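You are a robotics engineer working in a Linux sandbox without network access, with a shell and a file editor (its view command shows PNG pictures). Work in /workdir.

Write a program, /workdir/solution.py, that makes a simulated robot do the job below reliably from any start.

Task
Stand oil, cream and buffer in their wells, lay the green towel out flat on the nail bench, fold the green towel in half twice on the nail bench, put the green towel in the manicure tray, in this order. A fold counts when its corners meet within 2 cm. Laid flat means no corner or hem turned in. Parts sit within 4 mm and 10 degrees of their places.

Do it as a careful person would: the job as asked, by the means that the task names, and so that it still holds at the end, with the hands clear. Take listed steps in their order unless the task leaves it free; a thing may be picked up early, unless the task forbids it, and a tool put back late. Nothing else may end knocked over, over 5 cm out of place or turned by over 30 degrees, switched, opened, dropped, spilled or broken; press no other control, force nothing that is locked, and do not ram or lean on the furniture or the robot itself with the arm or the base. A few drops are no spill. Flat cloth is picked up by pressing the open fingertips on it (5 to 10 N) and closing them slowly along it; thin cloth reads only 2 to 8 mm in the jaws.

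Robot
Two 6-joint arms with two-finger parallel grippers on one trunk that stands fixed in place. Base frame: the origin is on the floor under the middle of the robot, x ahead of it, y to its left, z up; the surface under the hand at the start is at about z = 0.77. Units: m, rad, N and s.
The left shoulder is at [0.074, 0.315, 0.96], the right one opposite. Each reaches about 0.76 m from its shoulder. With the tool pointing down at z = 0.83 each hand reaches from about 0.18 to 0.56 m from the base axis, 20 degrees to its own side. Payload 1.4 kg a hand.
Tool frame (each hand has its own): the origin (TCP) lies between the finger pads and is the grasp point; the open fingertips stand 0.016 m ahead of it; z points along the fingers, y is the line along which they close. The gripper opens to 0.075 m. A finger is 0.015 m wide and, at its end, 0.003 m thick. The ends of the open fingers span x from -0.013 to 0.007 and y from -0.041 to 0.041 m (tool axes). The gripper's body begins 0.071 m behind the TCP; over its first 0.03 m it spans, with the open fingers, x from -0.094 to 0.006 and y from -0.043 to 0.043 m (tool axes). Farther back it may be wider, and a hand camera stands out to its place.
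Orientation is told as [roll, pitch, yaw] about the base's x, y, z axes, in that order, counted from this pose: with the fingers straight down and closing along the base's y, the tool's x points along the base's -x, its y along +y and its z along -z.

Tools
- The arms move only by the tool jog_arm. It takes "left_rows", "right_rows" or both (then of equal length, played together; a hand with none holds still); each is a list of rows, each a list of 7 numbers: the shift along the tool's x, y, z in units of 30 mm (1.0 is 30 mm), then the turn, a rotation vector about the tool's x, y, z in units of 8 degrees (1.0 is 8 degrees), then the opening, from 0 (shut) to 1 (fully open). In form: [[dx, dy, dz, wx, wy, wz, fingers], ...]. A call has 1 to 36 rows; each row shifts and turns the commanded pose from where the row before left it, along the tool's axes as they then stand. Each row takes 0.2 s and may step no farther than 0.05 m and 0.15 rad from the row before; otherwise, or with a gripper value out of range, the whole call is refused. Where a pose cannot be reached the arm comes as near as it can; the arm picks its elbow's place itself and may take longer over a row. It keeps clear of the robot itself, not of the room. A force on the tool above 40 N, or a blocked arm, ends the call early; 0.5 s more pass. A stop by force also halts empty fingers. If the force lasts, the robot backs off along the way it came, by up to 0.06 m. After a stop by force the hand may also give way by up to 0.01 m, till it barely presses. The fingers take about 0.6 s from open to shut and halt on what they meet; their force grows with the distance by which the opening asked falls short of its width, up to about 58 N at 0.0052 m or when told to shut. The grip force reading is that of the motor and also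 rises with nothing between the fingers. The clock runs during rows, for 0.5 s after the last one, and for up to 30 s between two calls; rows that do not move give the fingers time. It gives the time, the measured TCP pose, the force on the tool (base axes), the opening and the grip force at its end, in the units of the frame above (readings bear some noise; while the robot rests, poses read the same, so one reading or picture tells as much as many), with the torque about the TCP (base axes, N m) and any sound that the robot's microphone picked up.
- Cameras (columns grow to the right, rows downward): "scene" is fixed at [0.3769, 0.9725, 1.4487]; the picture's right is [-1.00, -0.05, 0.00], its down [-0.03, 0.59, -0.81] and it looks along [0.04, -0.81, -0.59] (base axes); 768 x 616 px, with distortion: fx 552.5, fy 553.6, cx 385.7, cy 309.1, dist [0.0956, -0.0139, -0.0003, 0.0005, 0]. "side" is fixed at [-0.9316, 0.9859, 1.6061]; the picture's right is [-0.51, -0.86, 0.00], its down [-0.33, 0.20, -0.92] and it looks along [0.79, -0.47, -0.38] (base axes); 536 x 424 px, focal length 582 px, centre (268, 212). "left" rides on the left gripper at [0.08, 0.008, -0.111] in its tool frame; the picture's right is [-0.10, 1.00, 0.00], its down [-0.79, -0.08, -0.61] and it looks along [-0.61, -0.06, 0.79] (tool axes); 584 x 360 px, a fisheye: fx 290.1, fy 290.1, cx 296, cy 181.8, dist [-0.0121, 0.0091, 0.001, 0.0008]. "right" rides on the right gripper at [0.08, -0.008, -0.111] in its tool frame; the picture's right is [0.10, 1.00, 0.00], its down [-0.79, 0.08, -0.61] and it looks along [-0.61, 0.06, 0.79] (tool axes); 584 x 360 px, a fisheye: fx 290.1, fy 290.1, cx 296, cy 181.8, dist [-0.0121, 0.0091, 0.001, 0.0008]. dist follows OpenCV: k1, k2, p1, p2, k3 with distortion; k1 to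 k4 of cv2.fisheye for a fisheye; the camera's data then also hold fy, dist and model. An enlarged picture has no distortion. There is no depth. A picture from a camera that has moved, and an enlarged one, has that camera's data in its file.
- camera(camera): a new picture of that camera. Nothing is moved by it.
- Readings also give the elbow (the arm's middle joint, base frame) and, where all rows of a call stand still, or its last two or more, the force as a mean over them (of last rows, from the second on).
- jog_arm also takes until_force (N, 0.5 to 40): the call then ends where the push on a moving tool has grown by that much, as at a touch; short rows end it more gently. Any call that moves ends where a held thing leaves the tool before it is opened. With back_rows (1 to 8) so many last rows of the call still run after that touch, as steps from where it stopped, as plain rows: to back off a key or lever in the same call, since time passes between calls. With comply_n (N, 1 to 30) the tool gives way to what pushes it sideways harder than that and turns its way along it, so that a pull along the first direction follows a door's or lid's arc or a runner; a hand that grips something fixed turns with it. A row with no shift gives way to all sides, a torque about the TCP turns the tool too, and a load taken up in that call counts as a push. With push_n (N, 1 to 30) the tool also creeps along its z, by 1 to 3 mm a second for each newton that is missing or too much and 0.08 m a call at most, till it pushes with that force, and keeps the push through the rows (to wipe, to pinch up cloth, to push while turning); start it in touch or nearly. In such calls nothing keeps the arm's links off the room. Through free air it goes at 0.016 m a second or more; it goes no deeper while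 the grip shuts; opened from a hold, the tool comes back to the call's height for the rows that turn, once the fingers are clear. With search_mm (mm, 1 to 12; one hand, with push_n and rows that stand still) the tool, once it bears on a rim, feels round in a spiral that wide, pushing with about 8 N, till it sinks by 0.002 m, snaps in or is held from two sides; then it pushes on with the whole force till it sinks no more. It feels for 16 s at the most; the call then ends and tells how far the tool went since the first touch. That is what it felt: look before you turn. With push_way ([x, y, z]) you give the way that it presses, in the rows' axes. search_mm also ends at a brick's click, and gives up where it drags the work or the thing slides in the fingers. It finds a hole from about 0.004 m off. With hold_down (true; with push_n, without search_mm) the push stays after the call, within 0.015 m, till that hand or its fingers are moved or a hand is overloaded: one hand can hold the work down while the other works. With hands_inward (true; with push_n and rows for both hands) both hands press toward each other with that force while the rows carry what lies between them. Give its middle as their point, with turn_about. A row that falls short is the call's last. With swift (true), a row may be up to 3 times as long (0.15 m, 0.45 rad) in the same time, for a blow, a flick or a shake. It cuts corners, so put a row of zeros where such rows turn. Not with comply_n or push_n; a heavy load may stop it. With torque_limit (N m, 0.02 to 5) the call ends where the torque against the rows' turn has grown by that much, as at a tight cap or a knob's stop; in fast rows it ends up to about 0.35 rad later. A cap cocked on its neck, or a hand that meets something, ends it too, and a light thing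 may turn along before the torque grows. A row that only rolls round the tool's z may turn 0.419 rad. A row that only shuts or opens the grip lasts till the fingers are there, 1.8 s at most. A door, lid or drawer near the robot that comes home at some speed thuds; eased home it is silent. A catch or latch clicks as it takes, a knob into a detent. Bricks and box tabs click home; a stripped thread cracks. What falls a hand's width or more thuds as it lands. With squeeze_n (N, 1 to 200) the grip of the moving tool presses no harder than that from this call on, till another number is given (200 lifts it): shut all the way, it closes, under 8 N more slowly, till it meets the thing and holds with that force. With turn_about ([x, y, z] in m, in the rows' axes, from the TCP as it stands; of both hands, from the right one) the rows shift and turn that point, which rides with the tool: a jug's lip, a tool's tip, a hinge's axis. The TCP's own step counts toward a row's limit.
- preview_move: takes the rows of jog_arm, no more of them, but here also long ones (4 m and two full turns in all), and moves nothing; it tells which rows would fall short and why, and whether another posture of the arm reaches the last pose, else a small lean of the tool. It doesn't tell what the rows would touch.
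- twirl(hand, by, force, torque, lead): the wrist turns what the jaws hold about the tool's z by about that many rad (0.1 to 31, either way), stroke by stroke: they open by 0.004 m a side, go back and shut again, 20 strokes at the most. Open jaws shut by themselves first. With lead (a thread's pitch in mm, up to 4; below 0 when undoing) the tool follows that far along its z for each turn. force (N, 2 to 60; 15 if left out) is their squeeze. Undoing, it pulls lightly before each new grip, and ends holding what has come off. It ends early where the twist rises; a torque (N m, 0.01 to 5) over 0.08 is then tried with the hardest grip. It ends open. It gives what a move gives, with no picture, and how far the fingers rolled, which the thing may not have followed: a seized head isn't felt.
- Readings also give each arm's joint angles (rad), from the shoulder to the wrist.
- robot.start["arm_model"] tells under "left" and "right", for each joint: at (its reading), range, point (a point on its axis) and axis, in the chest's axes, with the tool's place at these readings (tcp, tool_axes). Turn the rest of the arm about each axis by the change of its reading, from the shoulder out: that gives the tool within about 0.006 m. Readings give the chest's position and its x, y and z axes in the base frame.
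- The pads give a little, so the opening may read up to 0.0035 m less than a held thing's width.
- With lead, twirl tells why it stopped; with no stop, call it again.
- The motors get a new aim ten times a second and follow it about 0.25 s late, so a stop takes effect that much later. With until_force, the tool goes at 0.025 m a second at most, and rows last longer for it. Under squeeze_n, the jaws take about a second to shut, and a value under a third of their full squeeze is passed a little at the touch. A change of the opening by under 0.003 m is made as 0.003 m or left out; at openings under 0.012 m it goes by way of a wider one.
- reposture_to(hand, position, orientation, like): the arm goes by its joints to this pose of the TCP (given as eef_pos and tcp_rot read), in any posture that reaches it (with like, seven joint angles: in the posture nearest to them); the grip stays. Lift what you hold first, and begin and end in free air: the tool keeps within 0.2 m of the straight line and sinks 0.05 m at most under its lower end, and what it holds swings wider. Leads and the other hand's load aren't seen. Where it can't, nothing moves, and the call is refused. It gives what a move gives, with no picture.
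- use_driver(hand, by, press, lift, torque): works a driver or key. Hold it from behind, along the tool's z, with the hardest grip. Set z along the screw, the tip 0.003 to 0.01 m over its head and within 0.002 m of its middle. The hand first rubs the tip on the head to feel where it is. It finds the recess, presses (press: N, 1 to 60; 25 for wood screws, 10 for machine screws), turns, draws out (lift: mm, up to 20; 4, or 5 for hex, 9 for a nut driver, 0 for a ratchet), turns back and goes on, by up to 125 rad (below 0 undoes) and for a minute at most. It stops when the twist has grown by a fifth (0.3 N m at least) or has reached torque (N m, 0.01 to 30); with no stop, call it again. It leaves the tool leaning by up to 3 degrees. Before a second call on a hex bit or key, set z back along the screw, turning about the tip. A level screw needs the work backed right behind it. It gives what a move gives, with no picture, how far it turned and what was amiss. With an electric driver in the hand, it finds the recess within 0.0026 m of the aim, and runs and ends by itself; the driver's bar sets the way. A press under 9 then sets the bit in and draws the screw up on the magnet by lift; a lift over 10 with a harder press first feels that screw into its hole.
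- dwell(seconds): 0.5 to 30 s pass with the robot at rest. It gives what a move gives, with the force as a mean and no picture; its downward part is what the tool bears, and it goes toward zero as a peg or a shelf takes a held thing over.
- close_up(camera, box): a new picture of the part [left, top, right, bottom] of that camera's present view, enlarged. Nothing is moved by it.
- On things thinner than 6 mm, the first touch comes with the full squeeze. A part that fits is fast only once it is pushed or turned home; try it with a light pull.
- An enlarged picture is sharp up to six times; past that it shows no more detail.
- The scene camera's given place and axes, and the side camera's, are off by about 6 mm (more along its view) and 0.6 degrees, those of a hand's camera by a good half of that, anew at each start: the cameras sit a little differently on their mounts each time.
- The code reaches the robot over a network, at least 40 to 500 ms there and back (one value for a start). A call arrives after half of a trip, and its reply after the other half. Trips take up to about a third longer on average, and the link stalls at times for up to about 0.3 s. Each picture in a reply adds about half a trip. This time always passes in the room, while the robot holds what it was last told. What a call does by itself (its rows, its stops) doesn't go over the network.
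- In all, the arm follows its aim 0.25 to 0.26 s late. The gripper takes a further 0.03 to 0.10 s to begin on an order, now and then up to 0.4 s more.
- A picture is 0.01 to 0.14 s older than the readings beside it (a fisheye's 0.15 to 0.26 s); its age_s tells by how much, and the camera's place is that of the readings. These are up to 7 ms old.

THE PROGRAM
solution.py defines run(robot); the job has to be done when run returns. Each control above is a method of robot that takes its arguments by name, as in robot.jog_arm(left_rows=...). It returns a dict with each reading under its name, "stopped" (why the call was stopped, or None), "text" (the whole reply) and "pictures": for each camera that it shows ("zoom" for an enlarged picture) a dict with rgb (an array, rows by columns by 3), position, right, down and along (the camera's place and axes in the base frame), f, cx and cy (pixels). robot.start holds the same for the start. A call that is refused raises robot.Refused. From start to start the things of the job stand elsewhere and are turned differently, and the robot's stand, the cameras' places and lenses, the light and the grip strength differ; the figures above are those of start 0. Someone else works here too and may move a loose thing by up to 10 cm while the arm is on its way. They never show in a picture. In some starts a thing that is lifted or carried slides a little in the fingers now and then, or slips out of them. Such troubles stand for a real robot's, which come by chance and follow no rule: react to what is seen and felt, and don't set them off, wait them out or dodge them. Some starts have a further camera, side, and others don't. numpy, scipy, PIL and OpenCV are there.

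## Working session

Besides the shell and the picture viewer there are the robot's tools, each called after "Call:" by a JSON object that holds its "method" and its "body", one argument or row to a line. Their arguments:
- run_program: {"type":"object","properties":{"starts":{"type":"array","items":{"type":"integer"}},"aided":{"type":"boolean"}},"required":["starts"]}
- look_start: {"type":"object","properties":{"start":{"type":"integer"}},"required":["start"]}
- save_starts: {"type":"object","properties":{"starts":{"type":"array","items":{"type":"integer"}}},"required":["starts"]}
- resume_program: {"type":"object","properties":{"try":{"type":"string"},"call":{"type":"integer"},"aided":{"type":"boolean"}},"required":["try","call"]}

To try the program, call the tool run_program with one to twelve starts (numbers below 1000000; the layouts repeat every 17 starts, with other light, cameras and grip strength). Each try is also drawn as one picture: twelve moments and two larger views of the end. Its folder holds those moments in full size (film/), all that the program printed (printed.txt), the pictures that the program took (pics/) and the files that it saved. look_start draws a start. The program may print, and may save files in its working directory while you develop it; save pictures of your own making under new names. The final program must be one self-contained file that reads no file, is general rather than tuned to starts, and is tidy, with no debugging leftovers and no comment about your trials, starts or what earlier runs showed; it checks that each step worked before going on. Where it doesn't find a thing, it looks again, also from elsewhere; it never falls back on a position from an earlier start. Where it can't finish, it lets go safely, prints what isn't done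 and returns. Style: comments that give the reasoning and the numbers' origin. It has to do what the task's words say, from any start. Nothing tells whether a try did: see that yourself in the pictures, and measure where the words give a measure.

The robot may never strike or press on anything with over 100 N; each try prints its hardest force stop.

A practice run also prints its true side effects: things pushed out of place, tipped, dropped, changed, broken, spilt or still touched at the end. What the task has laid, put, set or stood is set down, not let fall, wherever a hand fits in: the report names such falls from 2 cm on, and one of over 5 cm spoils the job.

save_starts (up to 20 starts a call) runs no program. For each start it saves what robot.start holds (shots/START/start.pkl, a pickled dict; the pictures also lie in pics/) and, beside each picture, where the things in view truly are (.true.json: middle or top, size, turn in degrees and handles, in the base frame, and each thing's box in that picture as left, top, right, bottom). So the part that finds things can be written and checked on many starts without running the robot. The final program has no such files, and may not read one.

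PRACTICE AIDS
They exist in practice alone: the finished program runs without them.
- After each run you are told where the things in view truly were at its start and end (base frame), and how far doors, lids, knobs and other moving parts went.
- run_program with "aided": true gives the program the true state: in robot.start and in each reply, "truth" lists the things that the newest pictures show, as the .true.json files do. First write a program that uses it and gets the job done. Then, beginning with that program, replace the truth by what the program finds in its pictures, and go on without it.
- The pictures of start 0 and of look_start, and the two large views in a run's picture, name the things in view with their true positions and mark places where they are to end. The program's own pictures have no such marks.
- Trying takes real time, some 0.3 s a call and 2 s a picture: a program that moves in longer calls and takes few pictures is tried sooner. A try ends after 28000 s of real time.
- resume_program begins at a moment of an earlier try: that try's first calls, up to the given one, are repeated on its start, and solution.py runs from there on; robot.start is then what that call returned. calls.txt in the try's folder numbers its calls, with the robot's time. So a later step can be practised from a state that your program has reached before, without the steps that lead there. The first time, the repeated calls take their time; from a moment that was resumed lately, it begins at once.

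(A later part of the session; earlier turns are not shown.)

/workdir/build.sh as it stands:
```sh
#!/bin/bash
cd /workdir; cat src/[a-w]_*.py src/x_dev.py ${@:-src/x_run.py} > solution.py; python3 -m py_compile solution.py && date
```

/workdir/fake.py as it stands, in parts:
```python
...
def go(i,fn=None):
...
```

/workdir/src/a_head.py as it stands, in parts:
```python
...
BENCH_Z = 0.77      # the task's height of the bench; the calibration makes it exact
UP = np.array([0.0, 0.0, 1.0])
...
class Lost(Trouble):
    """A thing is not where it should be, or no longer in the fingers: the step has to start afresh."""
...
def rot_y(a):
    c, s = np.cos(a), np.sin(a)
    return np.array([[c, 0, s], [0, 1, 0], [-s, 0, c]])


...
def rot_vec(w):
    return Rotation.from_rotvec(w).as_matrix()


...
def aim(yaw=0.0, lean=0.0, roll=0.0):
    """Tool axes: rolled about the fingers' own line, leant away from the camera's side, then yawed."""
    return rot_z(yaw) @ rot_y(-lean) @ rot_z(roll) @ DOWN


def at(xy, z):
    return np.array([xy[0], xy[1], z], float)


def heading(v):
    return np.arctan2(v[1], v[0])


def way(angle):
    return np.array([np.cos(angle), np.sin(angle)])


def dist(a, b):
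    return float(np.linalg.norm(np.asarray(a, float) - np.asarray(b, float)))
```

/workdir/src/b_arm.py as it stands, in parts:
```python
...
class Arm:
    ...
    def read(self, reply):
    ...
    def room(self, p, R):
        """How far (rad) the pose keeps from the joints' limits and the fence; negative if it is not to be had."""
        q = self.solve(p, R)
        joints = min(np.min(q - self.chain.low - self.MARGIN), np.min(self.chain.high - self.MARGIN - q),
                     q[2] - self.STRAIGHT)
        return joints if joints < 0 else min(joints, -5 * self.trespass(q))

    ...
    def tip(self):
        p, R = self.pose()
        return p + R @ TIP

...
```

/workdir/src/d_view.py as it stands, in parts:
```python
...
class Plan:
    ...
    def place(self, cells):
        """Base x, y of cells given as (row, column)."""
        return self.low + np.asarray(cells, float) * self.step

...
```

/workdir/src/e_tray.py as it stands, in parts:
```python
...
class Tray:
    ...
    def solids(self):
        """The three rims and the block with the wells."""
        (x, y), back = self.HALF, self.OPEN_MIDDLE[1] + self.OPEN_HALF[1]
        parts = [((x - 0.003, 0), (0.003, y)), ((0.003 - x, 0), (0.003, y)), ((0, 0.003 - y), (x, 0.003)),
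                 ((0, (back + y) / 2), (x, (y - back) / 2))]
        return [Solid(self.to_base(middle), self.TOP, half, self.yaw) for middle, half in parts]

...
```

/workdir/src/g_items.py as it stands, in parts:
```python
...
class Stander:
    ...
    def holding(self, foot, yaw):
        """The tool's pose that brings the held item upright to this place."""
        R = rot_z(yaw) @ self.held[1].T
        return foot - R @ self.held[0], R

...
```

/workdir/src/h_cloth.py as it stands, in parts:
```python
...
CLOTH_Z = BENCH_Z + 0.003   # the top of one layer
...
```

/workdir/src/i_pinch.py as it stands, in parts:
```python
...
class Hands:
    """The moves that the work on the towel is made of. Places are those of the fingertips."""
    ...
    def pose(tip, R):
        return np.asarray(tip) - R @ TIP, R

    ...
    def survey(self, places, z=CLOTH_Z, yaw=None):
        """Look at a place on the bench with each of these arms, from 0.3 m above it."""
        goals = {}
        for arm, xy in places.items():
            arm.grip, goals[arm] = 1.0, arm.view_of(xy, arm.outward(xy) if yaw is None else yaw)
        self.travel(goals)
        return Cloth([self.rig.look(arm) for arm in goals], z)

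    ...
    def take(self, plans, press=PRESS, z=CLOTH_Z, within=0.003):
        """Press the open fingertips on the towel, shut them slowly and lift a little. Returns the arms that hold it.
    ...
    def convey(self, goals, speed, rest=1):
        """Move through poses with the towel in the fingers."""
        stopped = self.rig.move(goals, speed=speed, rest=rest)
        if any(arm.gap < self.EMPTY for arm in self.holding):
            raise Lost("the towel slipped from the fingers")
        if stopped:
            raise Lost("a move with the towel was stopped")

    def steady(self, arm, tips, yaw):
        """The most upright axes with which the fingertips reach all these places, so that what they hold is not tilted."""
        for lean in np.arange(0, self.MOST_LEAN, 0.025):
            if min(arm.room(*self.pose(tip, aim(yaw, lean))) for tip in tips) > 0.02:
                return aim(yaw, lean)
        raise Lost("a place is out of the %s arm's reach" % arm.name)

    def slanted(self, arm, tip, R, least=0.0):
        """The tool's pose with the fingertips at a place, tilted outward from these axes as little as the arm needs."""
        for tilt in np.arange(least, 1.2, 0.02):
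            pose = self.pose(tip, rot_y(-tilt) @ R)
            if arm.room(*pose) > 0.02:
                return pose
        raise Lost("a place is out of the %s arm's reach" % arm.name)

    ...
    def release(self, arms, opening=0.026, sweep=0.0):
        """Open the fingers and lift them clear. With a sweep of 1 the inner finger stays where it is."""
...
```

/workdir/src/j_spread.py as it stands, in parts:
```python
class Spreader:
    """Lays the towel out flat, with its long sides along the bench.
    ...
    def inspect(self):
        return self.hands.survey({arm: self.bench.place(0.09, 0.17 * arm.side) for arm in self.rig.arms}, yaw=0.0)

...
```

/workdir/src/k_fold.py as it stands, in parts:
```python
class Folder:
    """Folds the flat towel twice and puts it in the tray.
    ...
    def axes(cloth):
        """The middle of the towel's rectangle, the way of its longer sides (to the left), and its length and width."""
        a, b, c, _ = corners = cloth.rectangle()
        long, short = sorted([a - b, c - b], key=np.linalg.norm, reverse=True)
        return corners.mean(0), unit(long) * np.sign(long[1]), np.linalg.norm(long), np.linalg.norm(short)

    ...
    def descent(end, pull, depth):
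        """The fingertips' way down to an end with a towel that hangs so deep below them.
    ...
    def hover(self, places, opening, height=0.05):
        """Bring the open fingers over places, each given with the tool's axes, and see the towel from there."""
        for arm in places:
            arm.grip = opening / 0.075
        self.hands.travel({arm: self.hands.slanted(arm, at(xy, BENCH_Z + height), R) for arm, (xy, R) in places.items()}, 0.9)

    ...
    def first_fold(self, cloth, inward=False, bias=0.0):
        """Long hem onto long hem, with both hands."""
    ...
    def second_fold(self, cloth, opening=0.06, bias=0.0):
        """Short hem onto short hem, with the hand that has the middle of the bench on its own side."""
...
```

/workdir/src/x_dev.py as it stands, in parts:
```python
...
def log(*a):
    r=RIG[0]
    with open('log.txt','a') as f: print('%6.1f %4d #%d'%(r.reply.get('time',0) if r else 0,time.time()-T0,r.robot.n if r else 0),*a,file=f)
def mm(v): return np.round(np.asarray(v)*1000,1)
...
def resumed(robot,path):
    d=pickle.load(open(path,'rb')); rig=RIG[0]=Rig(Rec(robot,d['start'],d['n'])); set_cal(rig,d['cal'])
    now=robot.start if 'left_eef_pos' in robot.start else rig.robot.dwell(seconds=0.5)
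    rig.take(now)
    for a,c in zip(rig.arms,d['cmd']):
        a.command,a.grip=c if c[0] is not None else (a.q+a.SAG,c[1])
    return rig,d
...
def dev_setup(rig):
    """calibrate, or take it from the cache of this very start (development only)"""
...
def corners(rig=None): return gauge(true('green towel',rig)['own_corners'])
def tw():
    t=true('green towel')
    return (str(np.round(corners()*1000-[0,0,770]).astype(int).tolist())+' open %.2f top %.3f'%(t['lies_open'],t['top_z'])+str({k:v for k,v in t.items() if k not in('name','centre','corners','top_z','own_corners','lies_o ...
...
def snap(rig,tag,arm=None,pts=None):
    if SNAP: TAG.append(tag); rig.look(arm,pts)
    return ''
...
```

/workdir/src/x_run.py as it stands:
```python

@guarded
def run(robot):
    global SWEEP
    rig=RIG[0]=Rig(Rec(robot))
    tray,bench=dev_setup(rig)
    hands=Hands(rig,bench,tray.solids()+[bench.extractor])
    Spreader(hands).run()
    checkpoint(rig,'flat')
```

```bash
cd /workdir && cat src/h_cloth.py src/j_spread.py src/g_bench.py src/x_dev.py fake.py
```

```text
# -------------------------------------------------------------------------------------- seeing the towel

LONG, SHORT = 0.40, 0.27    # the towel's sides, measured in pictures of it lying flat
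CLOTH_Z = BENCH_Z + 0.003   # the top of one layer


def greenness(view):
    """Above zero on the towel. Its green exceeds its red by 6 to 25 %; on wood, white and grey it does not."""
    r, g, b = np.moveaxis(blurred(view.rgb, 0.8), -1, 0)
    return np.minimum((g - r) / (g + r + 20), (g - b) / (g + b + 20) + 0.02) - 0.02


class Cloth:
    """The towel's outline from above, as far as some pictures show it."""

    plan = Plan((0.12, -0.72), (0.9, 0.66), 0.0015)

    def __init__(self, views, z=CLOTH_Z):
        # Each spot is taken from the nearest camera that sees it.
        nearest, green = np.full(self.plan.shape, np.inf), np.full(self.plan.shape, np.nan)
        for view in views:
            image = self.plan.draw(view, np.where(view.hidden(), np.float32("nan"), greenness(view)), z, np.nan)
            away = np.where(np.isnan(image), np.inf, np.linalg.norm(self.plan.xy - view.p[:2], axis=-1))
            green, nearest = np.where(away < nearest, image, green), np.minimum(away, nearest)
        self.views, self.z = views, z  #DEV
        self.unseen = ndimage.binary_dilation(np.isnan(green), iterations=2)
        green = ndimage.binary_opening(green > 0, iterations=1)
        # A finger may cut the towel in two in the picture, so pieces count as one across narrow hidden strips.
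        near = ndimage.distance_transform_edt(~green) < 0.03 / self.plan.step
        labels, count = ndimage.label(green | (near & self.unseen))
        sizes = np.bincount(labels[green], minlength=count + 1)
        self.mask = ndimage.binary_fill_holes(green & (labels == np.argmax(sizes)))
        self.area = self.mask.sum() * self.plan.step ** 2
        self.inside = ndimage.distance_transform_edt(self.mask) * self.plan.step
        bare = ndimage.binary_dilation(~self.mask & ~self.unseen, iterations=2)
        self.outline = self.plan.xy[self.mask & bare & (self.inside < 1.1 * self.plan.step)]

    def extreme(self, direction, near=None, within=1.0):
        """The outline's farthest point in a direction, of those within some distance of a place."""
        points = self.outline
        if near is not None:
            points = points[np.linalg.norm(points - near, axis=1) < within]
        if len(points) < 20:
            raise Lost("the towel is not where it was expected")
        reach = points @ unit(direction)
        return points[reach > reach.max() - 0.001].mean(0)

    def chord(self, xy, direction, band):
        """The middle and the length of the towel along a line, from the outline within a band on either side of it."""
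        along, aside = ((self.outline - xy) @ np.c_[direction, way(heading(direction) + np.pi / 2)]).T
        ends = [along[(abs(aside) < band) & (along * sign > 0.03)] for sign in (-1, 1)]
        if min(len(end) for end in ends) < 8:
            raise Lost("the towel is not where it was expected")
        low, high = (np.median(end) for end in ends)
        return xy + direction * (low + high) / 2, high - low

    def rectangle(self):
        """The corners of the least rectangle round the towel: near left, near right, far right, far left."""
        if len(self.outline) < 20:
            raise Lost("the towel is not in sight")
        box = cv2.boxPoints(cv2.minAreaRect((self.outline * 1000).astype(np.float32))) / 1000
        box = box[np.argsort([heading(c - box.mean(0)) for c in box])]
        return np.roll(box, -np.argmax(box @ [-1, 1]), axis=0)

    def shortfall(self, corners):
        """How far the bare bench reaches into a rectangle, at the worst place."""
        depth = np.full(self.plan.shape, np.inf)
        for a, b in zip(corners, np.roll(corners, -1, axis=0)):
            depth = np.minimum(depth, (self.plan.xy - a) @ way(heading(b - a) + np.pi / 2))
        return depth[~self.mask & ~self.unseen].max()

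    def is_corner(self, point):
        """Whether the outline makes about a right angle at a point, as a corner that lies free does."""
        ring = [point + radius * way(a) for radius in (0.03, 0.05) for a in np.radians(np.arange(0, 360, 2))]
        angle = 360 * np.mean(self.plan.value(self.mask, ring))
        log('  angle', mm(point), round(angle), 'true off', mm(off_corner(point)))
        return 65 < angle < 110


class Spreader:
    """Lays the towel out flat, with its long sides along the bench.

    Whatever the towel hangs from, its lowest point is a true corner, and when it is then drawn down onto the bench
    that corner trails, flat and free. So each lay hands over a corner to pinch for the next.
    """

    LEFT = np.array([0.0, 1.0])

    def __init__(self, hands):
        self.hands, self.rig, self.bench = hands, hands.rig, hands.bench

    def grab(self, seen):
        """Take the heap anywhere with the right hand, well inside its outline."""
        hands, arm, home = self.hands, self.rig.right, self.bench.place(0.08, -0.15)[:2]
        self.rig.park(self.rig.left)
        xy = seen.plan.xy[seen.mask].mean(0) if seen.area > 0.004 else self.bench.place(0.12, -0.25)[:2]
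        for _ in range(3):
            cloth = hands.survey({arm: xy})
            if cloth.area < 0.004:
                raise Lost("the towel is not in sight")
            deep = cloth.plan.xy[cloth.inside > min(0.035, 0.9 * cloth.inside.max())]
            xy, R = hands.grasp(arm, cloth, deep[np.argmin(np.linalg.norm(deep - home, axis=1))], 0.05, self.LEFT)
            arm.grip = 0.05 / 0.075
            hands.travel({arm: hands.pose(at(xy, BENCH_Z + 0.1), R)}, 0.9)
            # Someone may have moved it while the arm was on its way.
            if cloth.plan.value(Cloth([self.rig.look(arm)]).inside, xy) > 0.015 and hands.take({arm: (xy, R, (0, 0))}, 0.008):
                hands.holding[arm] = np.zeros(2)
                return
        raise Lost("the towel does not come up in the fingers")

    def drag(self):
        """Hang the towel from the right hand and draw it down to the right. Returns the way to its trailing end."""
        arm, place = self.rig.right, self.bench.place
        # It hangs as far to the left as the arm gets, and comes down in front of the extractor.
        v = next((v for v in np.arange(0.14, 0, -0.02)
                  if arm.least_lean(place(0.13, v, 0.49), arm.outward(place(0.13, v)), most=1.5) is not None), 0.0)
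        top, end = place(0.13, v, 0.49), place(0.10, max(v - 0.5, -0.41), 0.02)
        self.hands.carry({arm: [(arm.tip() + [0, 0, 0.12], arm.yaw()), (top, None)]}, 0.25, rest=3)
        log(' hung', round(v, 2), mm(arm.gap), tw())
        self.hands.carry({arm: [(end, 0.0)]})
        log(' dragged', tw())
        return unit((top - end)[:2])

    def trailing(self, arm, near, pointing, yaw=None):
        """Look for the corner that trails this way, at about this place."""
        cloth = self.hands.survey({arm: near[:2]}, yaw=yaw)
        return cloth, cloth.extreme(pointing, near[:2], 0.22)

    def change_corner(self, near, pointing):
        """Let go of the towel and take it with the right hand by a trailing corner."""
        hands, arm = self.hands, self.rig.right
        hands.release(list(hands.holding), 0.04)
        self.rig.park(self.rig.left)
        cloth, corner = self.trailing(arm, near, pointing)
        hands.pinch(cloth, {arm: (corner, pointing, -np.array(pointing))})

    def lay_outward(self, span, depth, far, middle=0.0):
        """Draw the towel, which hangs so deep, over the bench's edge and down: the edge combs its lower end back."""
        reach = min(depth + 0.035, far)
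        self.hands.stretched(span, [(0.08, 0.12), (0.06, depth + 0.05), (-0.035, depth + 0.05)], 0.2, 3, middle)
        log(' hangs', mm(span), tw())
        self.hands.stretched(span, [(-0.035, depth - 0.03), (0.1, depth - 0.07), (reach, 0.025 + 1.2 * (depth + 0.035 - reach)),
                                    (reach, 0.025)], middle=middle)
        log(' laid out', tw())

    def take_long_hem(self):
        """With a corner in the right hand, get hold of both ends of a long hem. Else the right hand has another corner.

        With the opposite corner in the left hand, the other two hang down as flaps and then trail when laid. The one
        that trails farthest lies free, and its long hem runs to the hand on the other side.
        """
        hands, (left, right), place = self.hands, self.rig.arms, self.bench.place
        pointing = self.drag()
        grip = right.tip()
        cloth, corner = self.trailing(left, grip[:2] + 0.38 * pointing, pointing)
        log(' length', mm(dist(corner, grip[:2])))
        # Much less than the diagonal means that the towel is caught in itself, or is not held at a corner.
        if dist(corner, grip[:2]) < 0.375:
            self.change_corner(corner - 0.03 * pointing, pointing)
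            return False
        hands.carry({right: [(grip + at(0.025 * pointing, 0), 0.0)]})
        hands.pinch(cloth, {left: (corner, pointing, -pointing)})
        span = dist(corner, grip[:2]) - 0.045
        self.lay_outward(span, LONG * SHORT / np.hypot(LONG, SHORT), 0.28)
        # The scene camera sees the front of the bench under the arms.
        seen = Cloth([self.rig.look(None, [place(u, v) for u in (-0.05, 0.3) for v in (-0.3, 0.3)])])
        u, v = seen.extreme([-1, 0]) - place(0, 0)[:2]
        if u < 0.045:
            hands.stretched(span, [(min(0.33 - u, 0.32), 0.025)])
        arm, pointing = (left, [-1, 0.3]) if v > 0 else (right, [-1, -0.3])
        hands.release([arm])
        cloth, corner = self.trailing(arm, place(max(u, 0.05), v), pointing, yaw=0.0)
        hem = self.rig.other(arm).tip()[:2] - corner
        log(' apex', mm([u, v]), mm(corner - place(0, 0)[:2]), mm(hem))
        if not (cloth.is_corner(corner) and np.linalg.norm(hem) > 0.24):
            self.change_corner(corner, pointing)
            return False
        hands.pinch(cloth, {arm: (corner, pointing, hem)})
        return True

    def take_corner(self, cloth):
        """Take the towel by a corner with the right hand: one that lies free, or else one that a drag brings out."""
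        arm = self.rig.right
        for pointing in ([-1, -1], [-1, 0], [-1, 1]) if cloth.area > 0.45 * LONG * SHORT else ():
            corner = cloth.extreme(pointing)
            if cloth.is_corner(corner) and corner[0] > self.bench.edge + 0.01:
                self.rig.park(self.rig.left)
                return self.hands.pinch(cloth, {arm: (corner, pointing, -np.array(pointing))})
        self.grab(cloth)
        pointing = self.drag()
        self.change_corner(arm.tip()[:2] + 0.27 * pointing, pointing)

    def near_hem(self, cloth):
        """What pinch() needs to take both ends of the hem next to the robot, or None if no long hem lies there."""
        pointing = {arm: np.array([-1.0, arm.side]) for arm in self.rig.arms}
        corners = {arm: cloth.extreme(pointing[arm]) for arm in pointing}
        log('near hem', mm(dist(*corners.values())), [cloth.is_corner(c) for c in corners.values()])
        if cloth.area < 0.7 * LONG * SHORT or dist(*corners.values()) < LONG - 0.04:
            return None
        return {arm: (corners[arm], pointing[arm], corners[self.rig.other(arm)] - corners[arm]) for arm in corners}

    def lay_inward(self):
        """Hang the towel over the place of its far hem and draw it down toward the robot."""
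        hands = self.hands
        hands.stretched(hands.span(LONG), [(0.1, 0.15), (0.25, SHORT + 0.03), (0.345, SHORT + 0.02)], 0.2, rest=3)
        log(' hangs', tw())
        # A shallow descent at the touch drags the lower hem a little, so that it cannot curl under.
        hands.stretched(hands.span(LONG), [(0.27, SHORT - 0.035), (0.13, 0.12), (0.04, 0.02), (0.035, 0.006)], 0.12)
        log(' down', [mm(a.tip()) for a in self.rig.arms], tw())
        hands.release(self.rig.arms, hands.OPENING, 1.0)

    def inspect(self):
        return self.hands.survey({arm: self.bench.place(0.09, 0.17 * arm.side) for arm in self.rig.arms}, yaw=0.0)

    @staticmethod
    def is_flat(cloth):
        """A corner or hem that is turned in leaves a gap in the rectangle, or makes it short."""
        corners = cloth.rectangle()
        sides = dist(corners[0], corners[1]), dist(corners[1], corners[2])
        log('inspect', mm(sides), 'short', mm(cloth.shortfall(corners)), 'area %.3f' % (cloth.area / LONG / SHORT), tw())
        return abs(sides[0] - LONG) < 0.012 and abs(sides[1] - SHORT) < 0.01 and cloth.shortfall(corners) < 0.009

    def run(self):
        """Returns the towel lying flat."""
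        hands, cloth, inward = self.hands, self.hands.overview(), False
        for _ in range(12):
            try:
                hem = self.near_hem(cloth)
                if hem:
                    hands.pinch(cloth, hem)
                else:
                    self.take_corner(cloth)
                    if not any(self.take_long_hem() for _ in range(3)):
                        raise Lost("the towel does not hang open")
                # Each long hem in turn gets to hang free and to trail.
                if hem and inward:
                    self.lay_inward()
                else:
                    self.lay_outward(hands.span(LONG), SHORT - 0.012, 0.3)
                    hands.release(self.rig.arms)
                inward = not (hem and inward)
                cloth = self.inspect()
                if self.is_flat(cloth):
                    return cloth
                checkpoint(self.rig, 'laid%d' % _)  #DEV
            except Lost as lost:
                log('LOST', lost)
                hands.put_down()
                cloth = hands.overview()
            if self.rig.reply['time'] > TMAX: break  #DEV
        raise Trouble("the towel does not lie flat")


class Bench:
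    """The free stretch of bench to the right of the tray.

    A place on it is given as u from the front edge, v to the left of its middle and h above it.
    """

    def __init__(self, views, tray):
        plan = Plan(tray.p[:2] - [0.3, 0.9], tray.p[:2] + [0.3, 0.1], 0.002)
        xs, ys = plan.xy[:, 0, 0], plan.xy[0, :, 1]
        tray_side = tray.box(0)[:, 1].min()
        beside = (ys < tray_side - 0.02) & (ys > tray_side - 0.3)
        # The bench is a warmer colour than the floor and all that stands on it. Each camera has its own cast,
        # so warmth is counted in units of what that camera sees beside the tray.
        maps = []
        for view in views:
            r, _, b = np.moveaxis(blurred(view.rgb, 1.0), -1, 0)
            warmth = plan.draw(view, np.where(view.hidden(), np.float32("nan"), (r - b) / (r + b + 20)), BENCH_Z, np.nan)
            patch = warmth[abs(xs - tray.p[0] - 0.03) < 0.13][:, beside]
            if np.isfinite(patch).mean() > 0.1:
                maps.append(warmth / np.nanmedian(patch))
        maps = np.array(maps)
        rise = np.nansum(np.clip(maps[:, 3:] - maps[:, :-3], -0.3, 0.3)[:, :, beside], axis=(0, 2))
        self.edge = xs[np.argmax(rise * (xs[3:] < tray.p[0] - 0.1))] + 1.5 * plan.step
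        # A tall thing hides bench from some cameras only, so a spot is bare if any of them sees it bare.
        bare = np.nan_to_num(maps).max(0) > 0.72
        taken = lambda near, far: bare[(xs > self.edge + near) & (xs < self.edge + far)].mean(0) < 0.4
        right = ys[taken(0.26, 0.32) & (ys < tray_side - 0.1)].max(initial=ys[0])
        self.middle = min((right + tray_side) / 2, right + 0.24)
        # The blurriest picture sets each border, about 1 cm inside the mirror's foot.
        self.mirror_end = ys[taken(0.335, 0.385) & (ys > self.middle)].min(initial=ys[-1]) - 0.02
        # The dust extractor is 75 mm high, and its knob reaches to 0.22 m from the edge.
        self.extractor = Solid([self.edge + 0.33, right - 0.15], BENCH_Z + 0.075, (0.11, 0.153))

    def place(self, u, v, h=0.0):
        return np.array([self.edge + u, self.middle + v, BENCH_Z + h])

# ---- development only
import pickle, time, os
np.set_printoptions(precision=4,suppress=True,linewidth=200)
RIG=[None]; LOG=[]; T0=time.time(); D=np.radians
def log(*a):
    r=RIG[0]
    with open('log.txt','a') as f: print('%6.1f %4d #%d'%(r.reply.get('time',0) if r else 0,time.time()-T0,r.robot.n if r else 0),*a,file=f)
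def mm(v): return np.round(np.asarray(v)*1000,1)
def true(name,rig=None):
    for t in (rig or RIG[0]).robot.truth:
        if t['name']==name and 'top' not in t: return t
def keep(name,obj): pickle.dump(obj,open(name+'.pkl','wb'))
def cal_state(rig): return [(a.offset,a.shift,a.mount_turn,a.mount_shift) for a in rig.arms],rig.scene_turn,rig.scene_shift
def set_cal(rig,st):
    for a,s in zip(rig.arms,st[0]): a.offset,a.shift,a.mount_turn,a.mount_shift=s
    rig.scene_turn,rig.scene_shift=st[1:]
class Rec:
    """counts calls, keeps the truth and the readings"""
    def __init__(s,robot,start=None,n=0):
        s.r=robot; s.start=start or robot.start; s.n=n; s.Refused=robot.Refused; s.truth=robot.start.get('truth',[]); s.rows=[]
    def __getattr__(s,name):
        f=getattr(s.r,name)
        def call(**k):
            r=f(**k); s.n+=1
            if r.get('truth'):
                new={(t['name'],'top' in t) for t in r['truth']}
                s.truth=list(r['truth'])+[t for t in s.truth if (t['name'],'top' in t) not in new]
            return r
        return call
def sid(robot):
    p=np.array(robot.start['pictures']['scene']['position']); return '%s'%('_'.join('%.4f'%v for v in p))
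def checkpoint(rig,tag,**extra):
    st={k:v for k,v in rig.robot.start.items()}
    keep('ck_'+tag,dict(start=st,n=rig.robot.n,cal=cal_state(rig),cmd=[(a.command,a.grip) for a in rig.arms],**extra)); log('checkpoint',tag)
def resumed(robot,path):
    d=pickle.load(open(path,'rb')); rig=RIG[0]=Rig(Rec(robot,d['start'],d['n'])); set_cal(rig,d['cal'])
    now=robot.start if 'left_eef_pos' in robot.start else rig.robot.dwell(seconds=0.5)
    rig.take(now)
    for a,c in zip(rig.arms,d['cmd']):
        a.command,a.grip=c if c[0] is not None else (a.q+a.SAG,c[1])
    return rig,d
def variant(name):
    k=0
    while True:
        try: os.close(os.open('/workdir/cache/var_%s_%d'%(name,k),os.O_CREAT|os.O_EXCL)); return k
        except FileExistsError: k+=1
def dev_setup(rig):
    """calibrate, or take it from the cache of this very start (development only)"""
    key='/workdir/cache/c_%s.pkl'%sid(rig.robot)
    if os.path.exists(key):
        st,tp,ty,bd,fence=pickle.load(open(key,'rb')); set_cal(rig,st); log('cached'); tray=Tray(tp[:2],ty)
        bench=Bench.__new__(Bench); bench.__dict__.update(bd); bench.extractor=Solid.__new__(Solid); bench.extractor.__dict__.update(bd['extractor'])
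        for a in rig.arms: a.fence=fence
    else:
        tray,views=calibrate(rig); bench=Bench(views,tray)
        for a in rig.arms: a.fence[1]=bench.mirror_end
        data=pickle.dumps((cal_state(rig),tray.p,tray.yaw,dict(bench.__dict__,extractor=bench.extractor.__dict__),rig.left.fence)); open(key,'wb').write(data)
    T=true('manicure tray'); top=[t for t in rig.robot.truth if t['name']=='nail bench']
    if T and top:
        turn=wrap(tray.yaw-D(T['yaw'])); GAUGE[:]=[rot_z(turn),tray.p-rot_z(turn)@at(T['centre'][:2],tray.p[2])]
        top=gauge(top[0]['top'])
        log('bench edge',mm(bench.edge-top[0]+0.215),'middle',mm(bench.middle-top[1]),'mirror',mm(bench.mirror_end-top[1]-0.26),'gauge %.1f'%np.degrees(turn))
    return tray,bench
GAUGE=[np.eye(3),np.zeros(3)]
def gauge(p): return np.asarray(p)@GAUGE[0].T+GAUGE[1]
def off_corner(xy): return np.linalg.norm(corners()[:,:2]-xy,axis=1).min() if true('green towel') else -1
_look=Rig.look
def look(self,arm=None,at_points=None):
    import sys
    return keepview(_look(self,arm,at_points),TAG.pop() if TAG else sys._getframe(1).f_code.co_name.strip('<>'))
Rig.look=look; TAG=[]
def corners(rig=None): return gauge(true('green towel',rig)['own_corners'])
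def tw():
    t=true('green towel')
    return (str(np.round(corners()*1000-[0,0,770]).astype(int).tolist())+' open %.2f top %.3f'%(t['lies_open'],t['top_z'])+str({k:v for k,v in t.items() if k not in('name','centre','corners','top_z','own_corners','lies_open','box')} or '')) if t else ''
def keepview(v,tag):
    rig=RIG[0]; LOG.append(0)
    pickle.dump(dict(tag=tag,cam=v.arm.name if v.arm else 'scene',pic=v.picture,p=v.p,R=v.R,towel=true('green towel'),poses=[a.pose() for a in rig.arms],gaps=[a.gap for a in rig.arms],gauge=list(GAUGE)),open('s%03d_%s.pkl'%(len(LOG),tag),'wb')); return v
def snap(rig,tag,arm=None,pts=None):
    if SNAP: TAG.append(tag); rig.look(arm,pts)
    return ''
SNAP=False
def resume_any(robot,n,call=0):
    st=pickle.load(open('/workdir/shots/%d/start.pkl'%n,'rb')); rig=RIG[0]=Rig(Rec(robot,st,call)); rig.tray,rig.bench=dev_setup(rig)
    rig.take(rig.robot.dwell(seconds=0.5))
    for a in rig.arms: a.command=a.q+a.SAG; a.grip=0.0 if a.gap<0.016 else min(a.gap/0.075,1)
    return rig

NAMES={'oil':'cuticle oil','cream':'hand cream','buffer':'nail buffer'}
def true_foot(item):
    t=true(NAMES[item.name]); return gauge(t['centre'])-[0,0,item.height/2] if t else None
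def off_item(item):
    t=true(NAMES[item.name])
    if not t or item.foot is None: return None
    return list(mm(item.foot-true_foot(item)))+([round(np.degrees(wrap(item.yaw-heading(GAUGE[0][:,0])-D(t['yaw']),np.pi/2)),1)] if item.square else [])
def snap_item(rig,item,held):
    if not true(NAMES[item.name]): return ''
    snap(rig,'held',rig.left); p,R=rig.left.pose(); t=true(NAMES[item.name])
    return 'true-model %s %s'%(mm(true_foot(item)-p-R@held[0]),{k:v for k,v in t.items() if k not in('name','centre','size','box')})
SWEEP=1; TMAX=330

def guarded(f):
    def run(robot):
        try: f(robot)
        except Trouble as t:
            import traceback; log('TROUBLE',t,[f.name for f in traceback.extract_tb(t.__traceback__)][2:]); print('trouble',t)
        except Exception as e:
            import traceback; open('log.txt','a').write(traceback.format_exc()); print('CRASH',repr(e)[:150])
        log('end')
    return run

def keep_sight(item,views,foot,axes,tray):
    LOG.append(0); t=true(NAMES[item.name])
    keep('g%03d_%s'%(len(LOG),item.name),dict(name=item.name,views=[dict(pic=v.picture,p=v.p,R=v.R,hands=v.hands) for v in views],foot=foot,axes=axes,tray=(tray.p,tray.yaw),true=true_foot(item),t=t)); return ''
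"""A stand-in robot for dry runs: ideal kinematics, no physics. Pictures show a fixed green polygon."""
import sys, pickle, json, numpy as np, cv2, os
from scipy.spatial.transform import Rotation
import solution as S
class Fake:
    class Refused(Exception): pass
    def __init__(s,i,poly=None):
        s.start=pickle.load(open(f'/workdir/shots/{i}/start.pkl','rb'))
        s.truth=json.load(open(f'/workdir/shots/{i}/pics/000_scene.true.json'))['things']; s.start['truth']=s.truth
        s.arms={n:S.Arm(n,s.start) for n in S.HANDS}; s.cmd={n:a.reading for n,a in s.arms.items()}
        s.pose=dict(s.cmd); s.gap={n:0.075 for n in S.HANDS}; s.t=0; s.poly=poly; s.rel={}; s.trace=[]
        for n in S.HANDS:
            v=S.View(s.start['pictures'][n]); p,R=s.cmd[n]; s.rel[n]=(R.T@(v.p-p),R.T@v.R)
    def reply(s,**k):
        r=dict(stopped=None,time=s.t,truth=s.truth,**k)
        for n,(p,R) in s.pose.items():
            ch=s.arms[n].chain; q=ch.solve(p,R); a=np.zeros(7); a[ch.USED]=(q-ch.zero)*ch.sign
            r.update({n+'_eef_pos':list(p),n+'_tcp_rot':list(Rotation.from_matrix(R@S.DOWN.T).as_euler('xyz')),n+'_joint angles':list(a),n+'_opening':s.gap[n],n+'_contact_force':[0,0,0],n+'_moment':[0,0,0]})
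        return r
    def jog_arm(s,**k):
        for n in S.HANDS:
            rows=k.get(n+'_rows')
            if not rows: continue
            assert len(rows)<=36
            ch=s.arms[n].chain; q=ch.solve(*s.pose[n])
            for r in rows:
                p,R=s.cmd[n]; assert np.linalg.norm(r[:3])*0.03<=0.05 and np.linalg.norm(r[3:6])*np.radians(8)<=0.15 and 0<=r[6]<=1,r
                s.cmd[n]=(p+R@np.array(r[:3])*0.03,R@S.rot_vec(np.radians(8)*np.array(r[3:6])))
                c=ch.solve(*s.cmd[n])-S.Arm.SAG; q=np.clip(q,c-S.Arm.PLAY,c+S.Arm.PLAY)
                p,R=ch.pose(q); p[2]+=max(0,0.773-(p+R@S.TIP)[2]); s.pose[n]=(p,R); s.gap[n]=max(0.0035,r[6]*0.075); s.trace.append((n,p,R,s.gap[n]))
        s.t+=0.2*max(len(k.get(n+'_rows') or []) for n in S.HANDS)+0.7
        return s.reply()
    def dwell(s,seconds): s.t+=seconds; return s.reply()
    def shot(s,n):
        pic=dict(s.start['pictures'][n])
        if n!='scene':
            p,R=s.pose[n]; pic['position']=p+R@s.rel[n][0]; pic['right'],pic['down'],pic['along']=(R@s.rel[n][1]).T
        v=S.View(pic); im=np.empty_like(v.rgb); im[:]=(200,150,90)
        P=np.concatenate([np.linspace(a,b,30) for a,b in zip(s.poly,np.roll(s.poly,-1,0))]); 
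        cv2.fillPoly(im,[(np.clip(v.project(np.c_[P,np.full(len(P),0.773)]),-3e3,3e3)*16).astype(np.int32)],(80,130,80),cv2.LINE_AA,4); pic['rgb']=im; return pic
    def camera(s,camera): return dict(pictures={camera:s.shot(camera)},truth=s.truth)
    def close_up(s,camera,box): return dict(pictures={'zoom':s.shot(camera)},truth=s.truth)
def go(i,fn=None):
    os.makedirs('/tmp/fk',exist_ok=True); os.chdir('/tmp/fk'); os.system('rm -f /tmp/fk/*')
    f=Fake(i); b=[t for t in f.truth if t['name']=='nail bench'][0]['top']; tr=[t for t in f.truth if t['name']=='manicure tray'][0]
    e=b[0]-0.215; m=min((tr['centre'][1]-0.145+b[1]-0.26)/2,b[1]-0.02)
    f.poly=np.array([[e+0.02,m-0.2],[e+0.29,m-0.2],[e+0.29,m+0.2],[e+0.02,m+0.2]])
    S.keepview=lambda v,t:v; S.SNAP=False
    rig=S.RIG[0]=S.Rig(S.Rec(f)); tray=S.Tray(tr['centre'][:2],np.radians(tr['yaw'])); B=S.Bench.__new__(S.Bench); B.edge,B.middle,B.mirror_end=e,m,b[1]+0.26
    B.extractor=S.Solid([e+0.33,b[1]-0.41],0.845,(0.11,0.153))
    for a in rig.arms: a.fence=np.array([tray.p[0]+0.158,B.mirror_end])
    hands=S.Hands(rig,B,tray.solids()+[B.extractor]); f.tray=tray
    fn(f,hands)
    cl=min((S.clearance(S.hand_points(p,R,g),hands.solids),n,tuple(np.round(p-B.place(0,0),2))) for n,p,R,g in f.trace[::2]); print(' clear',cl,'time',round(f.t))
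def step(name,fn,*a):
    try: return fn(*a)
    except S.Trouble as t: print('  ',name,repr(t))
def spread(f,h):
    sp=S.Spreader(h); L,R=h.rig.arms; P=f.poly
    step('grab',sp.grab,h.overview()); d=step('drag',sp.drag); step('rel',h.release,[R])
    c=step('insp',sp.inspect); print('  flat',sp.is_flat(c)); step('near',h.pinch,c,sp.near_hem(c))
    step('out',sp.lay_outward,0.36,0.224,0.28); step('more',h.stretched,0.36,[(0.32,0.025)]); step('out2',sp.lay_outward,0.29,0.258,0.3); step('in',sp.lay_inward)
    step('corner',sp.take_corner,c); step('long',sp.take_long_hem)
def fold(f,h):
    sp=S.Spreader(h); fo=S.Folder(sp); c=step('insp',sp.inspect); lean=lambda a,b: round(np.degrees(max(np.arccos(-R[2,2]) for n,p,R,g in f.trace[a:b] if g<0.01)))if any(g<0.01 for n,p,R,g in f.trace[a:b]) else None
    a=len(f.trace); step('f1',fo.first_fold,c); b=len(f.trace)
    f.poly[[1,2],0]-=0.135; c=sp.inspect(); step('f2',fo.second_fold,c); d=len(f.trace)
    f.poly[[0,1],1]+=0.07 if h.bench.middle>-0.03 else 0.13; f.poly[[2,3],1]-=0.13 if h.bench.middle>-0.03 else 0.07; c=sp.inspect(); step('tray',fo.into_tray,c,f.tray)
    print('  lean',lean(a,b),lean(b,d),lean(d,None))
def exp(f,h):
    sp=S.Spreader(h); fo=S.Folder(sp); arm=h.rig.left; f.poly[[1,2],0]-=0.135; c=sp.inspect(); step('f2',fo.second_fold,c,0.052,0.004); print(S.np.degrees(arm.lean()))
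    f.poly[[0,1],1]+=0.13; f.poly[[2,3],1]-=0.06; c=sp.inspect(); S.corners=lambda: np.array([[0.5,0.15,0.77]]*4)
    step('H',S.exp_H,fo,arm,c); step('C',S.exp_C,fo,arm,c,0.06,0.03); m,a,o,L,W=S.packet(fo,c); step('P',S.exp_P,fo,arm,m-o*L/2,m-o*L/2+o*0.38,0.012,0.012)
if __name__=='__main__':
    for i in map(int,sys.argv[2:]): print('start',i); go(i,globals()[sys.argv[1]])
```

```bash
cd /workdir && ./build.sh src/x_f1.py && python3 - <<'E'
import fake, traceback, solution as S, numpy as np
def step(name,fn,*a):
    try: return fn(*a)
    except S.Trouble as t: print('  ',name,repr(t),[ (f.name,f.lineno) for f in traceback.extract_tb(t.__traceback__)])
fake.step=step
fake.go(12,fake.exp)
print(open('/tmp/fk/log.txt').read()[-2500:])
E
```

```text
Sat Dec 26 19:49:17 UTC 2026
5.793635311405362
   H Lost("a pose is out of the left arm's reach") [('step', 3), ('exp_H', 1922), ('take', 1393), ('move', 395)]
   P Lost("a pose is out of the left arm's reach") [('step', 3), ('exp_P', 1950), ('move', 395)]
 clear (np.float64(0.0682644657363947), 'left', (np.float64(0.08), np.float64(0.11), np.float64(0.03))) time 85
   9.5    0 #6  centre left [ 0. -0.] 391.5 true -319.2
  14.0    0 #9  press left [0. 0. 3.] [0 0 0] lean 19 yaw 0 open 52
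  17.1    0 #10  shut left [0. 0. 3.] 3.5 
  18.6    0 #11  took [('left', np.float64(3.5))] [[513, -245, 3], [363, -262, 3], [385, -250, 40], [585, -409, 21]] open 0.24 top 0.844
  23.7    0 #12  hangs 3.5 [447.2 252.4 999.8] [[513, -245, 3], [363, -262, 3], [385, -250, 40], [585, -409, 21]] open 0.24 top 0.844 
  28.2    0 #13  down [447.1 -12.4 782.5] [[513, -245, 3], [363, -262, 3], [385, -250, 40], [585, -409, 21]] open 0.24 top 0.844 
  37.8    1 #20 packet [444.8  62.2] [211.5 136.5] turn 0 [[500, 150, 0], [500, 150, 0], [500, 150, 0], [500, 150, 0]] open 0.24 top 0.844
  37.8    1 #20 pairs 03:[0, 0, 0] 12:[0, 0, 0] 01:[0, 0, 0] 32:[0, 0, 0] max 0
  40.5    1 #21 packet [444.8  62.2] [211.5 136.5] turn 0 [[500, 150, 0], [500, 150, 0], [500, 150, 0], [500, 150, 0]] open 0.24 top 0.844
  40.5    1 #21 pairs 03:[0, 0, 0] 12:[0, 0, 0] 01:[0, 0, 0] 32:[0, 0, 0] max 0
  49.1    1 #25  press left [0.4 0.6 3. ] [0 0 0] lean 1 yaw -90 open 60
  52.2    1 #26  shut left [0.4 0.6 3. ] 3.5 
  53.7    1 #27  took [('left', np.float64(3.5))] [[500, 150, 0], [500, 150, 0], [500, 150, 0], [500, 150, 0]] open 0.24 top 0.844
  55.8    1 #28  hangs 3.5 [445.3  16.9 855.8] [[500, 150, 0], [500, 150, 0], [500, 150, 0], [500, 150, 0]] open 0.24 top 0.844 
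  64.4    1 #33 packet [444.8  62.2] [211.5 136.5] turn 0 [[500, 150, 0], [500, 150, 0], [500, 150, 0], [500, 150, 0]] open 0.24 top 0.844
  64.4    1 #33 pairs 03:[0, 0, 0] 12:[0, 0, 0] 01:[0, 0, 0] 32:[0, 0, 0] max 0
  73.6    1 #39  press left [-0.9  0.6  3. ] [0 0 0] lean 36 yaw 0 open 48
  76.7    1 #40  shut left [ -7.9 -17.1   3. ] 3.5 
  78.0    1 #41  took [('left', np.float64(3.5))] [[500, 150, 0], [500, 150, 0], [500, 150, 0], [500, 150, 0]] open 0.24 top 0.844
  82.5    1 #42  down 3.5 [-0.  -0.2  0.3] [[500, 150, 0], [500, 150, 0], [500, 150, 0], [500, 150, 0]] open 0.24 top 0.844 
  84.6    1 #43  open [[500, 150, 0], [500, 150, 0], [500, 150, 0], [500, 150, 0]] open 0.24 top 0.844 
```

```bash
cd /workdir && cat > src/x_f1.py <<'E'

def pairs():
    C=corners(); return 'pairs '+' '.join('%d%d:%s'%(a,b,np.round(1000*(C[a]-C[b])).astype(int).tolist()) for a,b in ((0,3),(1,2),(0,1),(3,2)) if dist(C[a],C[b])<0.15)+' max %.0f'%(1000*max(dist(a,b) for a in C for b in C))
def resume_towel(robot,path):
    rig,d=resumed(robot,path); tray,bench=dev_setup(rig)
    hands=Hands(rig,bench,tray.solids()+[bench.extractor]); return rig,tray,bench,hands,Spreader(hands)
def around(p,h0=-0.25,h1=0.03): return [p+[a,b,h] for a in (-0.13,0.13) for b in (-0.15,0.15) for h in (h0,h1)]
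def packet(fo,cloth):
    middle,along,L,W=fo.axes(cloth); out=along*np.sign(np.dot(middle-corners()[:,:2].mean(0),along))
    log('packet',mm(middle),mm([L,W]),'turn %.0f'%np.degrees(heading(along)-np.pi/2),tw()); log(pairs())
    return middle,along,out,L,W
def look_packet(fo,arm,xy): return fo.hands.survey({arm:xy},z=CLOTH_Z+0.006,yaw=0.0)
def common(hands,arm,tips,R,least=0.0):
    for tilt in np.arange(least,1.0,0.02):
        if min(arm.room(*hands.pose(t,rot_y(-tilt)@R)) for t in tips)>0.02: return rot_y(-tilt)@R
    raise Lost('reach')
def exp_H(fo,arm,cloth):
    hands,rig=fo.hands,fo.rig; middle,along,out,L,W=packet(fo,cloth); op=0.055
    xy=middle+out*(L/2+0.012-op/2); end=xy-out*op/2
    route=fo.descent(end,out,0.2)
    R=hands.steady(arm,[at(xy,BENCH_Z)]+route,heading(along)-np.pi/2); T=rot_vec(0.18*np.cross(UP,at(out,0)))
    R1=common(hands,arm,[at(xy,BENCH_Z+h) for h in (-0.02,0.05)],T@R)
    fo.hover({arm:(xy,R1)},op,0.06)
    hands.take({arm:(xy,R1,-out*op/2)},0.014,z=BENCH_Z+0.008); hands.holding[arm]=np.zeros(2)
    hands.convey({arm:[hands.pose(t,R) for t in (at(end-0.05*out,BENCH_Z+0.08),at(end-0.17*out,BENCH_Z+0.2),route[0])]},0.12,rest=4)
    log(' hangs',mm(arm.gap),mm(arm.tip()),tw(),snap(rig,'hang',None,around(arm.tip())))
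    hands.convey({arm:[hands.pose(t,R) for t in route[1:]]},0.1)
    log(' down',mm(arm.tip()),tw(),snap(rig,'down',arm))
    hands.release([arm],0.04); return look_packet(fo,arm,middle)
def exp_C(fo,arm,cloth,op,press):
    hands,rig=fo.hands,fo.rig; middle,along,out,L,W=packet(fo,cloth)
    xy=middle; R=hands.steady(arm,[at(xy,BENCH_Z+h) for h in (-0.03,0.08)],heading(-arm.side*along))
    fo.hover({arm:(xy,R)},op,0.06)
    hands.take({arm:(xy,R,(0,0))},press,z=BENCH_Z+0.012); hands.holding[arm]=np.zeros(2)
    if arm.gap>0.0115:
        hands.convey({arm:[hands.pose(at(xy,BENCH_Z+0.08),R)]},0.1,rest=3)
    log(' hangs',mm(arm.gap),mm(arm.tip()),tw(),snap(rig,'hang',None,around(arm.tip(),-0.1)))
    hands.convey({arm:[hands.pose(at(xy,BENCH_Z+0.012),R)]},0.1)
    hands.release([arm],op); return look_packet(fo,arm,middle)
def exp_T(fo,arm,cloth,op=0.055):
    hands,rig=fo.hands,fo.rig; middle,along,out,L,W=packet(fo,cloth); ahead=way(heading(along)-np.pi/2)
    edge=middle-ahead*W/2; xy=edge+ahead*(op/2-0.012); end=xy+ahead*op/2
    R=common(hands,arm,[at(xy,BENCH_Z+h) for h in (-0.02,0.05)],aim(heading(-arm.side*along)),0.18)
    fo.hover({arm:(xy,R)},op,0.06)
    hands.take({arm:(xy,R,ahead*op/2)},0.014,z=BENCH_Z+0.008); hands.holding[arm]=np.zeros(2)
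    hands.convey({arm:[hands.slanted(arm,at(end+0.02*ahead,BENCH_Z+0.08),R),hands.slanted(arm,at(end+0.04*ahead,BENCH_Z+0.14),R)]},0.1,rest=3)
    log(' hangs',mm(arm.gap),mm(arm.tip()),tw(),snap(rig,'hang',None,around(arm.tip(),-0.15)),snap(rig,'hang',arm))
    hands.convey({arm:[hands.slanted(arm,at(end+b*ahead,BENCH_Z+h),R) for b,h in ((0.05,0.1),(0.02,0.05),(0,0.012))]},0.1)
    log(' down',mm(arm.tip()),tw(),snap(rig,'down',arm))
    hands.release([arm],0.045); return look_packet(fo,arm,middle)
@guarded
def run(robot):
    global SNAP
    rig,tray,bench,hands,sp=resume_towel(robot,'/workdir/runs/018_start12/ck_laid3.pkl')
    fo=Folder(sp); arm=rig.left
    cloth=sp.inspect()
    cloth=fo.first_fold(cloth,inward=True); log(pairs())
    SNAP=True
    cloth=fo.second_fold(cloth,0.052,0.004)
    for f in (lambda c:exp_T(fo,arm,c),lambda c:exp_C(fo,arm,c,0.07,0.034),lambda c:exp_H(fo,arm,c)):
        try: cloth=f(cloth)
        except Lost as e:
            log('LOST',e); hands.release([arm],0.05); cloth=look_packet(fo,arm,bench.place(0.1,0.05))
    packet(fo,cloth)
E
python3 - <<'E'
import re
s=open('/workdir/fake.py').read()
s=s.replace("step('H',S.exp_H,fo,arm,c); step('C',S.exp_C,fo,arm,c,0.06,0.03); m,a,o,L,W=S.packet(fo,c); step('P',S.exp_P,fo,arm,m-o*L/2,m-o*L/2+o*0.38,0.012,0.012)","step('T',S.exp_T,fo,arm,c); step('C',S.exp_C,fo,arm,c,0.07,0.034); step('H',S.exp_H,fo,arm,c)")
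s=s.replace("except S.Trouble as t: print('  ',name,repr(t))","except S.Trouble as t:\n        import traceback; print('  ',name,repr(t),[(f.name,f.lineno) for f in traceback.extract_tb(t.__traceback__)][1:])")
open('/workdir/fake.py','w').write(s)
E
./build.sh src/x_f1.py && python3 fake.py exp 12 && grep -E 'press|shut' /tmp/fk/log.txt | cut -c1-120
```

```text
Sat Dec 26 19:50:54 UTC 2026
start 12
5.793635311405362
 clear (np.float64(0.10322074688532562), 'left', (np.float64(0.04), np.float64(0.04), np.float64(0.02))) time 114
  14.0    0 #9  press left [0. 0. 3.] [0 0 0] lean 19 yaw 0 open 52
  17.1    0 #10  shut left [0. 0. 3.] 3.5 
  47.8    1 #24  press left [0. 0. 3.] [0 0 0] lean 10 yaw -90 open 55
  50.9    1 #25  shut left [20.6  1.8  3. ] 3.5 
  74.3    1 #36  press left [-0. -0.  3.] [0 0 0] lean 0 yaw -90 open 70
  77.4    1 #37  shut left [-0. -0.  3.] 3.5 
  95.9    1 #49  press left [-1.3  0.5  3. ] [0 0 0] lean 19 yaw 1 open 55
  99.0    1 #50  shut left [-7.8 31.4  3. ] 3.5 
```

Call:
{"method": "resume_program", "body": {
  "try": "018_start12",
  "call": 130,
  "aided": true
}}

```text
start 12: the program ran to its end; ended at 475 s after 84 calls; force stops 0; side effects: none; picture: runs/022_start12/film.png
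truly, at the start (base frame, m): manicure tray middle [0.517, 0.395, 0.781], turned -90.0 degrees; cuticle oil middle [0.457, 0.32, 0.817], turned -80.0 degrees; hand cream middle [0.472, 0.465, 0.799], turned -105.0 degrees; nail buffer middle [0.442, 0.39, 0.821], turned -78.0 degrees; green towel middle [0.471, -0.302, 0.796], its own corners [[0.513, -0.245, 0.773], [0.363, -0.262, 0.773], [0.385, -0.25, 0.81], [0.585, -0.409, 0.791]], 24% lying open; nail bench top [0.572, 0.065, 0.77], turned -90.0 degrees; manicure tray top [0.487, 0.395, 0.776], turned -90.0 degrees
truly, at the end (base frame, m): manicure tray middle [0.517, 0.395, 0.781], turned -90.0 degrees; cuticle oil middle [0.457, 0.32, 0.817], turned -80.0 degrees; hand cream middle [0.472, 0.465, 0.799], turned -105.0 degrees; nail buffer middle [0.442, 0.39, 0.821], turned -78.0 degrees; green towel middle [0.448, 0.115, 0.782], its own corners [[0.509, 0.225, 0.773], [0.497, 0.222, 0.773], [0.518, 0.192, 0.777], [0.52, 0.206, 0.78]], 27% lying open; nail bench top [0.572, 0.065, 0.77], turned -90.0 degrees; manicure tray top [0.487, 0.395, 0.776], turned -90.0 degrees; pink t-shirt middle [0.509, -0.559, 0.803], its own corners (two of the hem, then the upper outer ends) [[0.5, -0.479, 0.771], [0.51, -0.551, 0.771], [0.409, -0.607, 0.771], [0.581, -0.503, 0.771]], the middle of its top edge [0.484, -0.644, 0.775], 20% lying open; blank swatch middle [0.452, -0.785, 0.777], turned -90.0 degrees; dust extractor switch middle [0.581, -0.44, 0.799], turned to -18.0 degrees (shut -18.0, open 18.0)
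truly, parts that move: dust extractor drawer slides from 0 (shut) to 160 (open) mm: -0 at the start, -0 to -0 on the way, -0 at the end; dust extractor switch turns from -18 (shut) to 18 (open) degrees: -18 at the start, -18 to -18 on the way, -18 at the end; make-up mirror switch turns from -18 (shut) to 18 (open) degrees: -18 at the start, -18 to -18 on the way, -18 at the end; nail cupboard right door turns from 0 (shut) to 100 (open) degrees: 0 at the start, 0 to 0 on the way, 0 at the end
```

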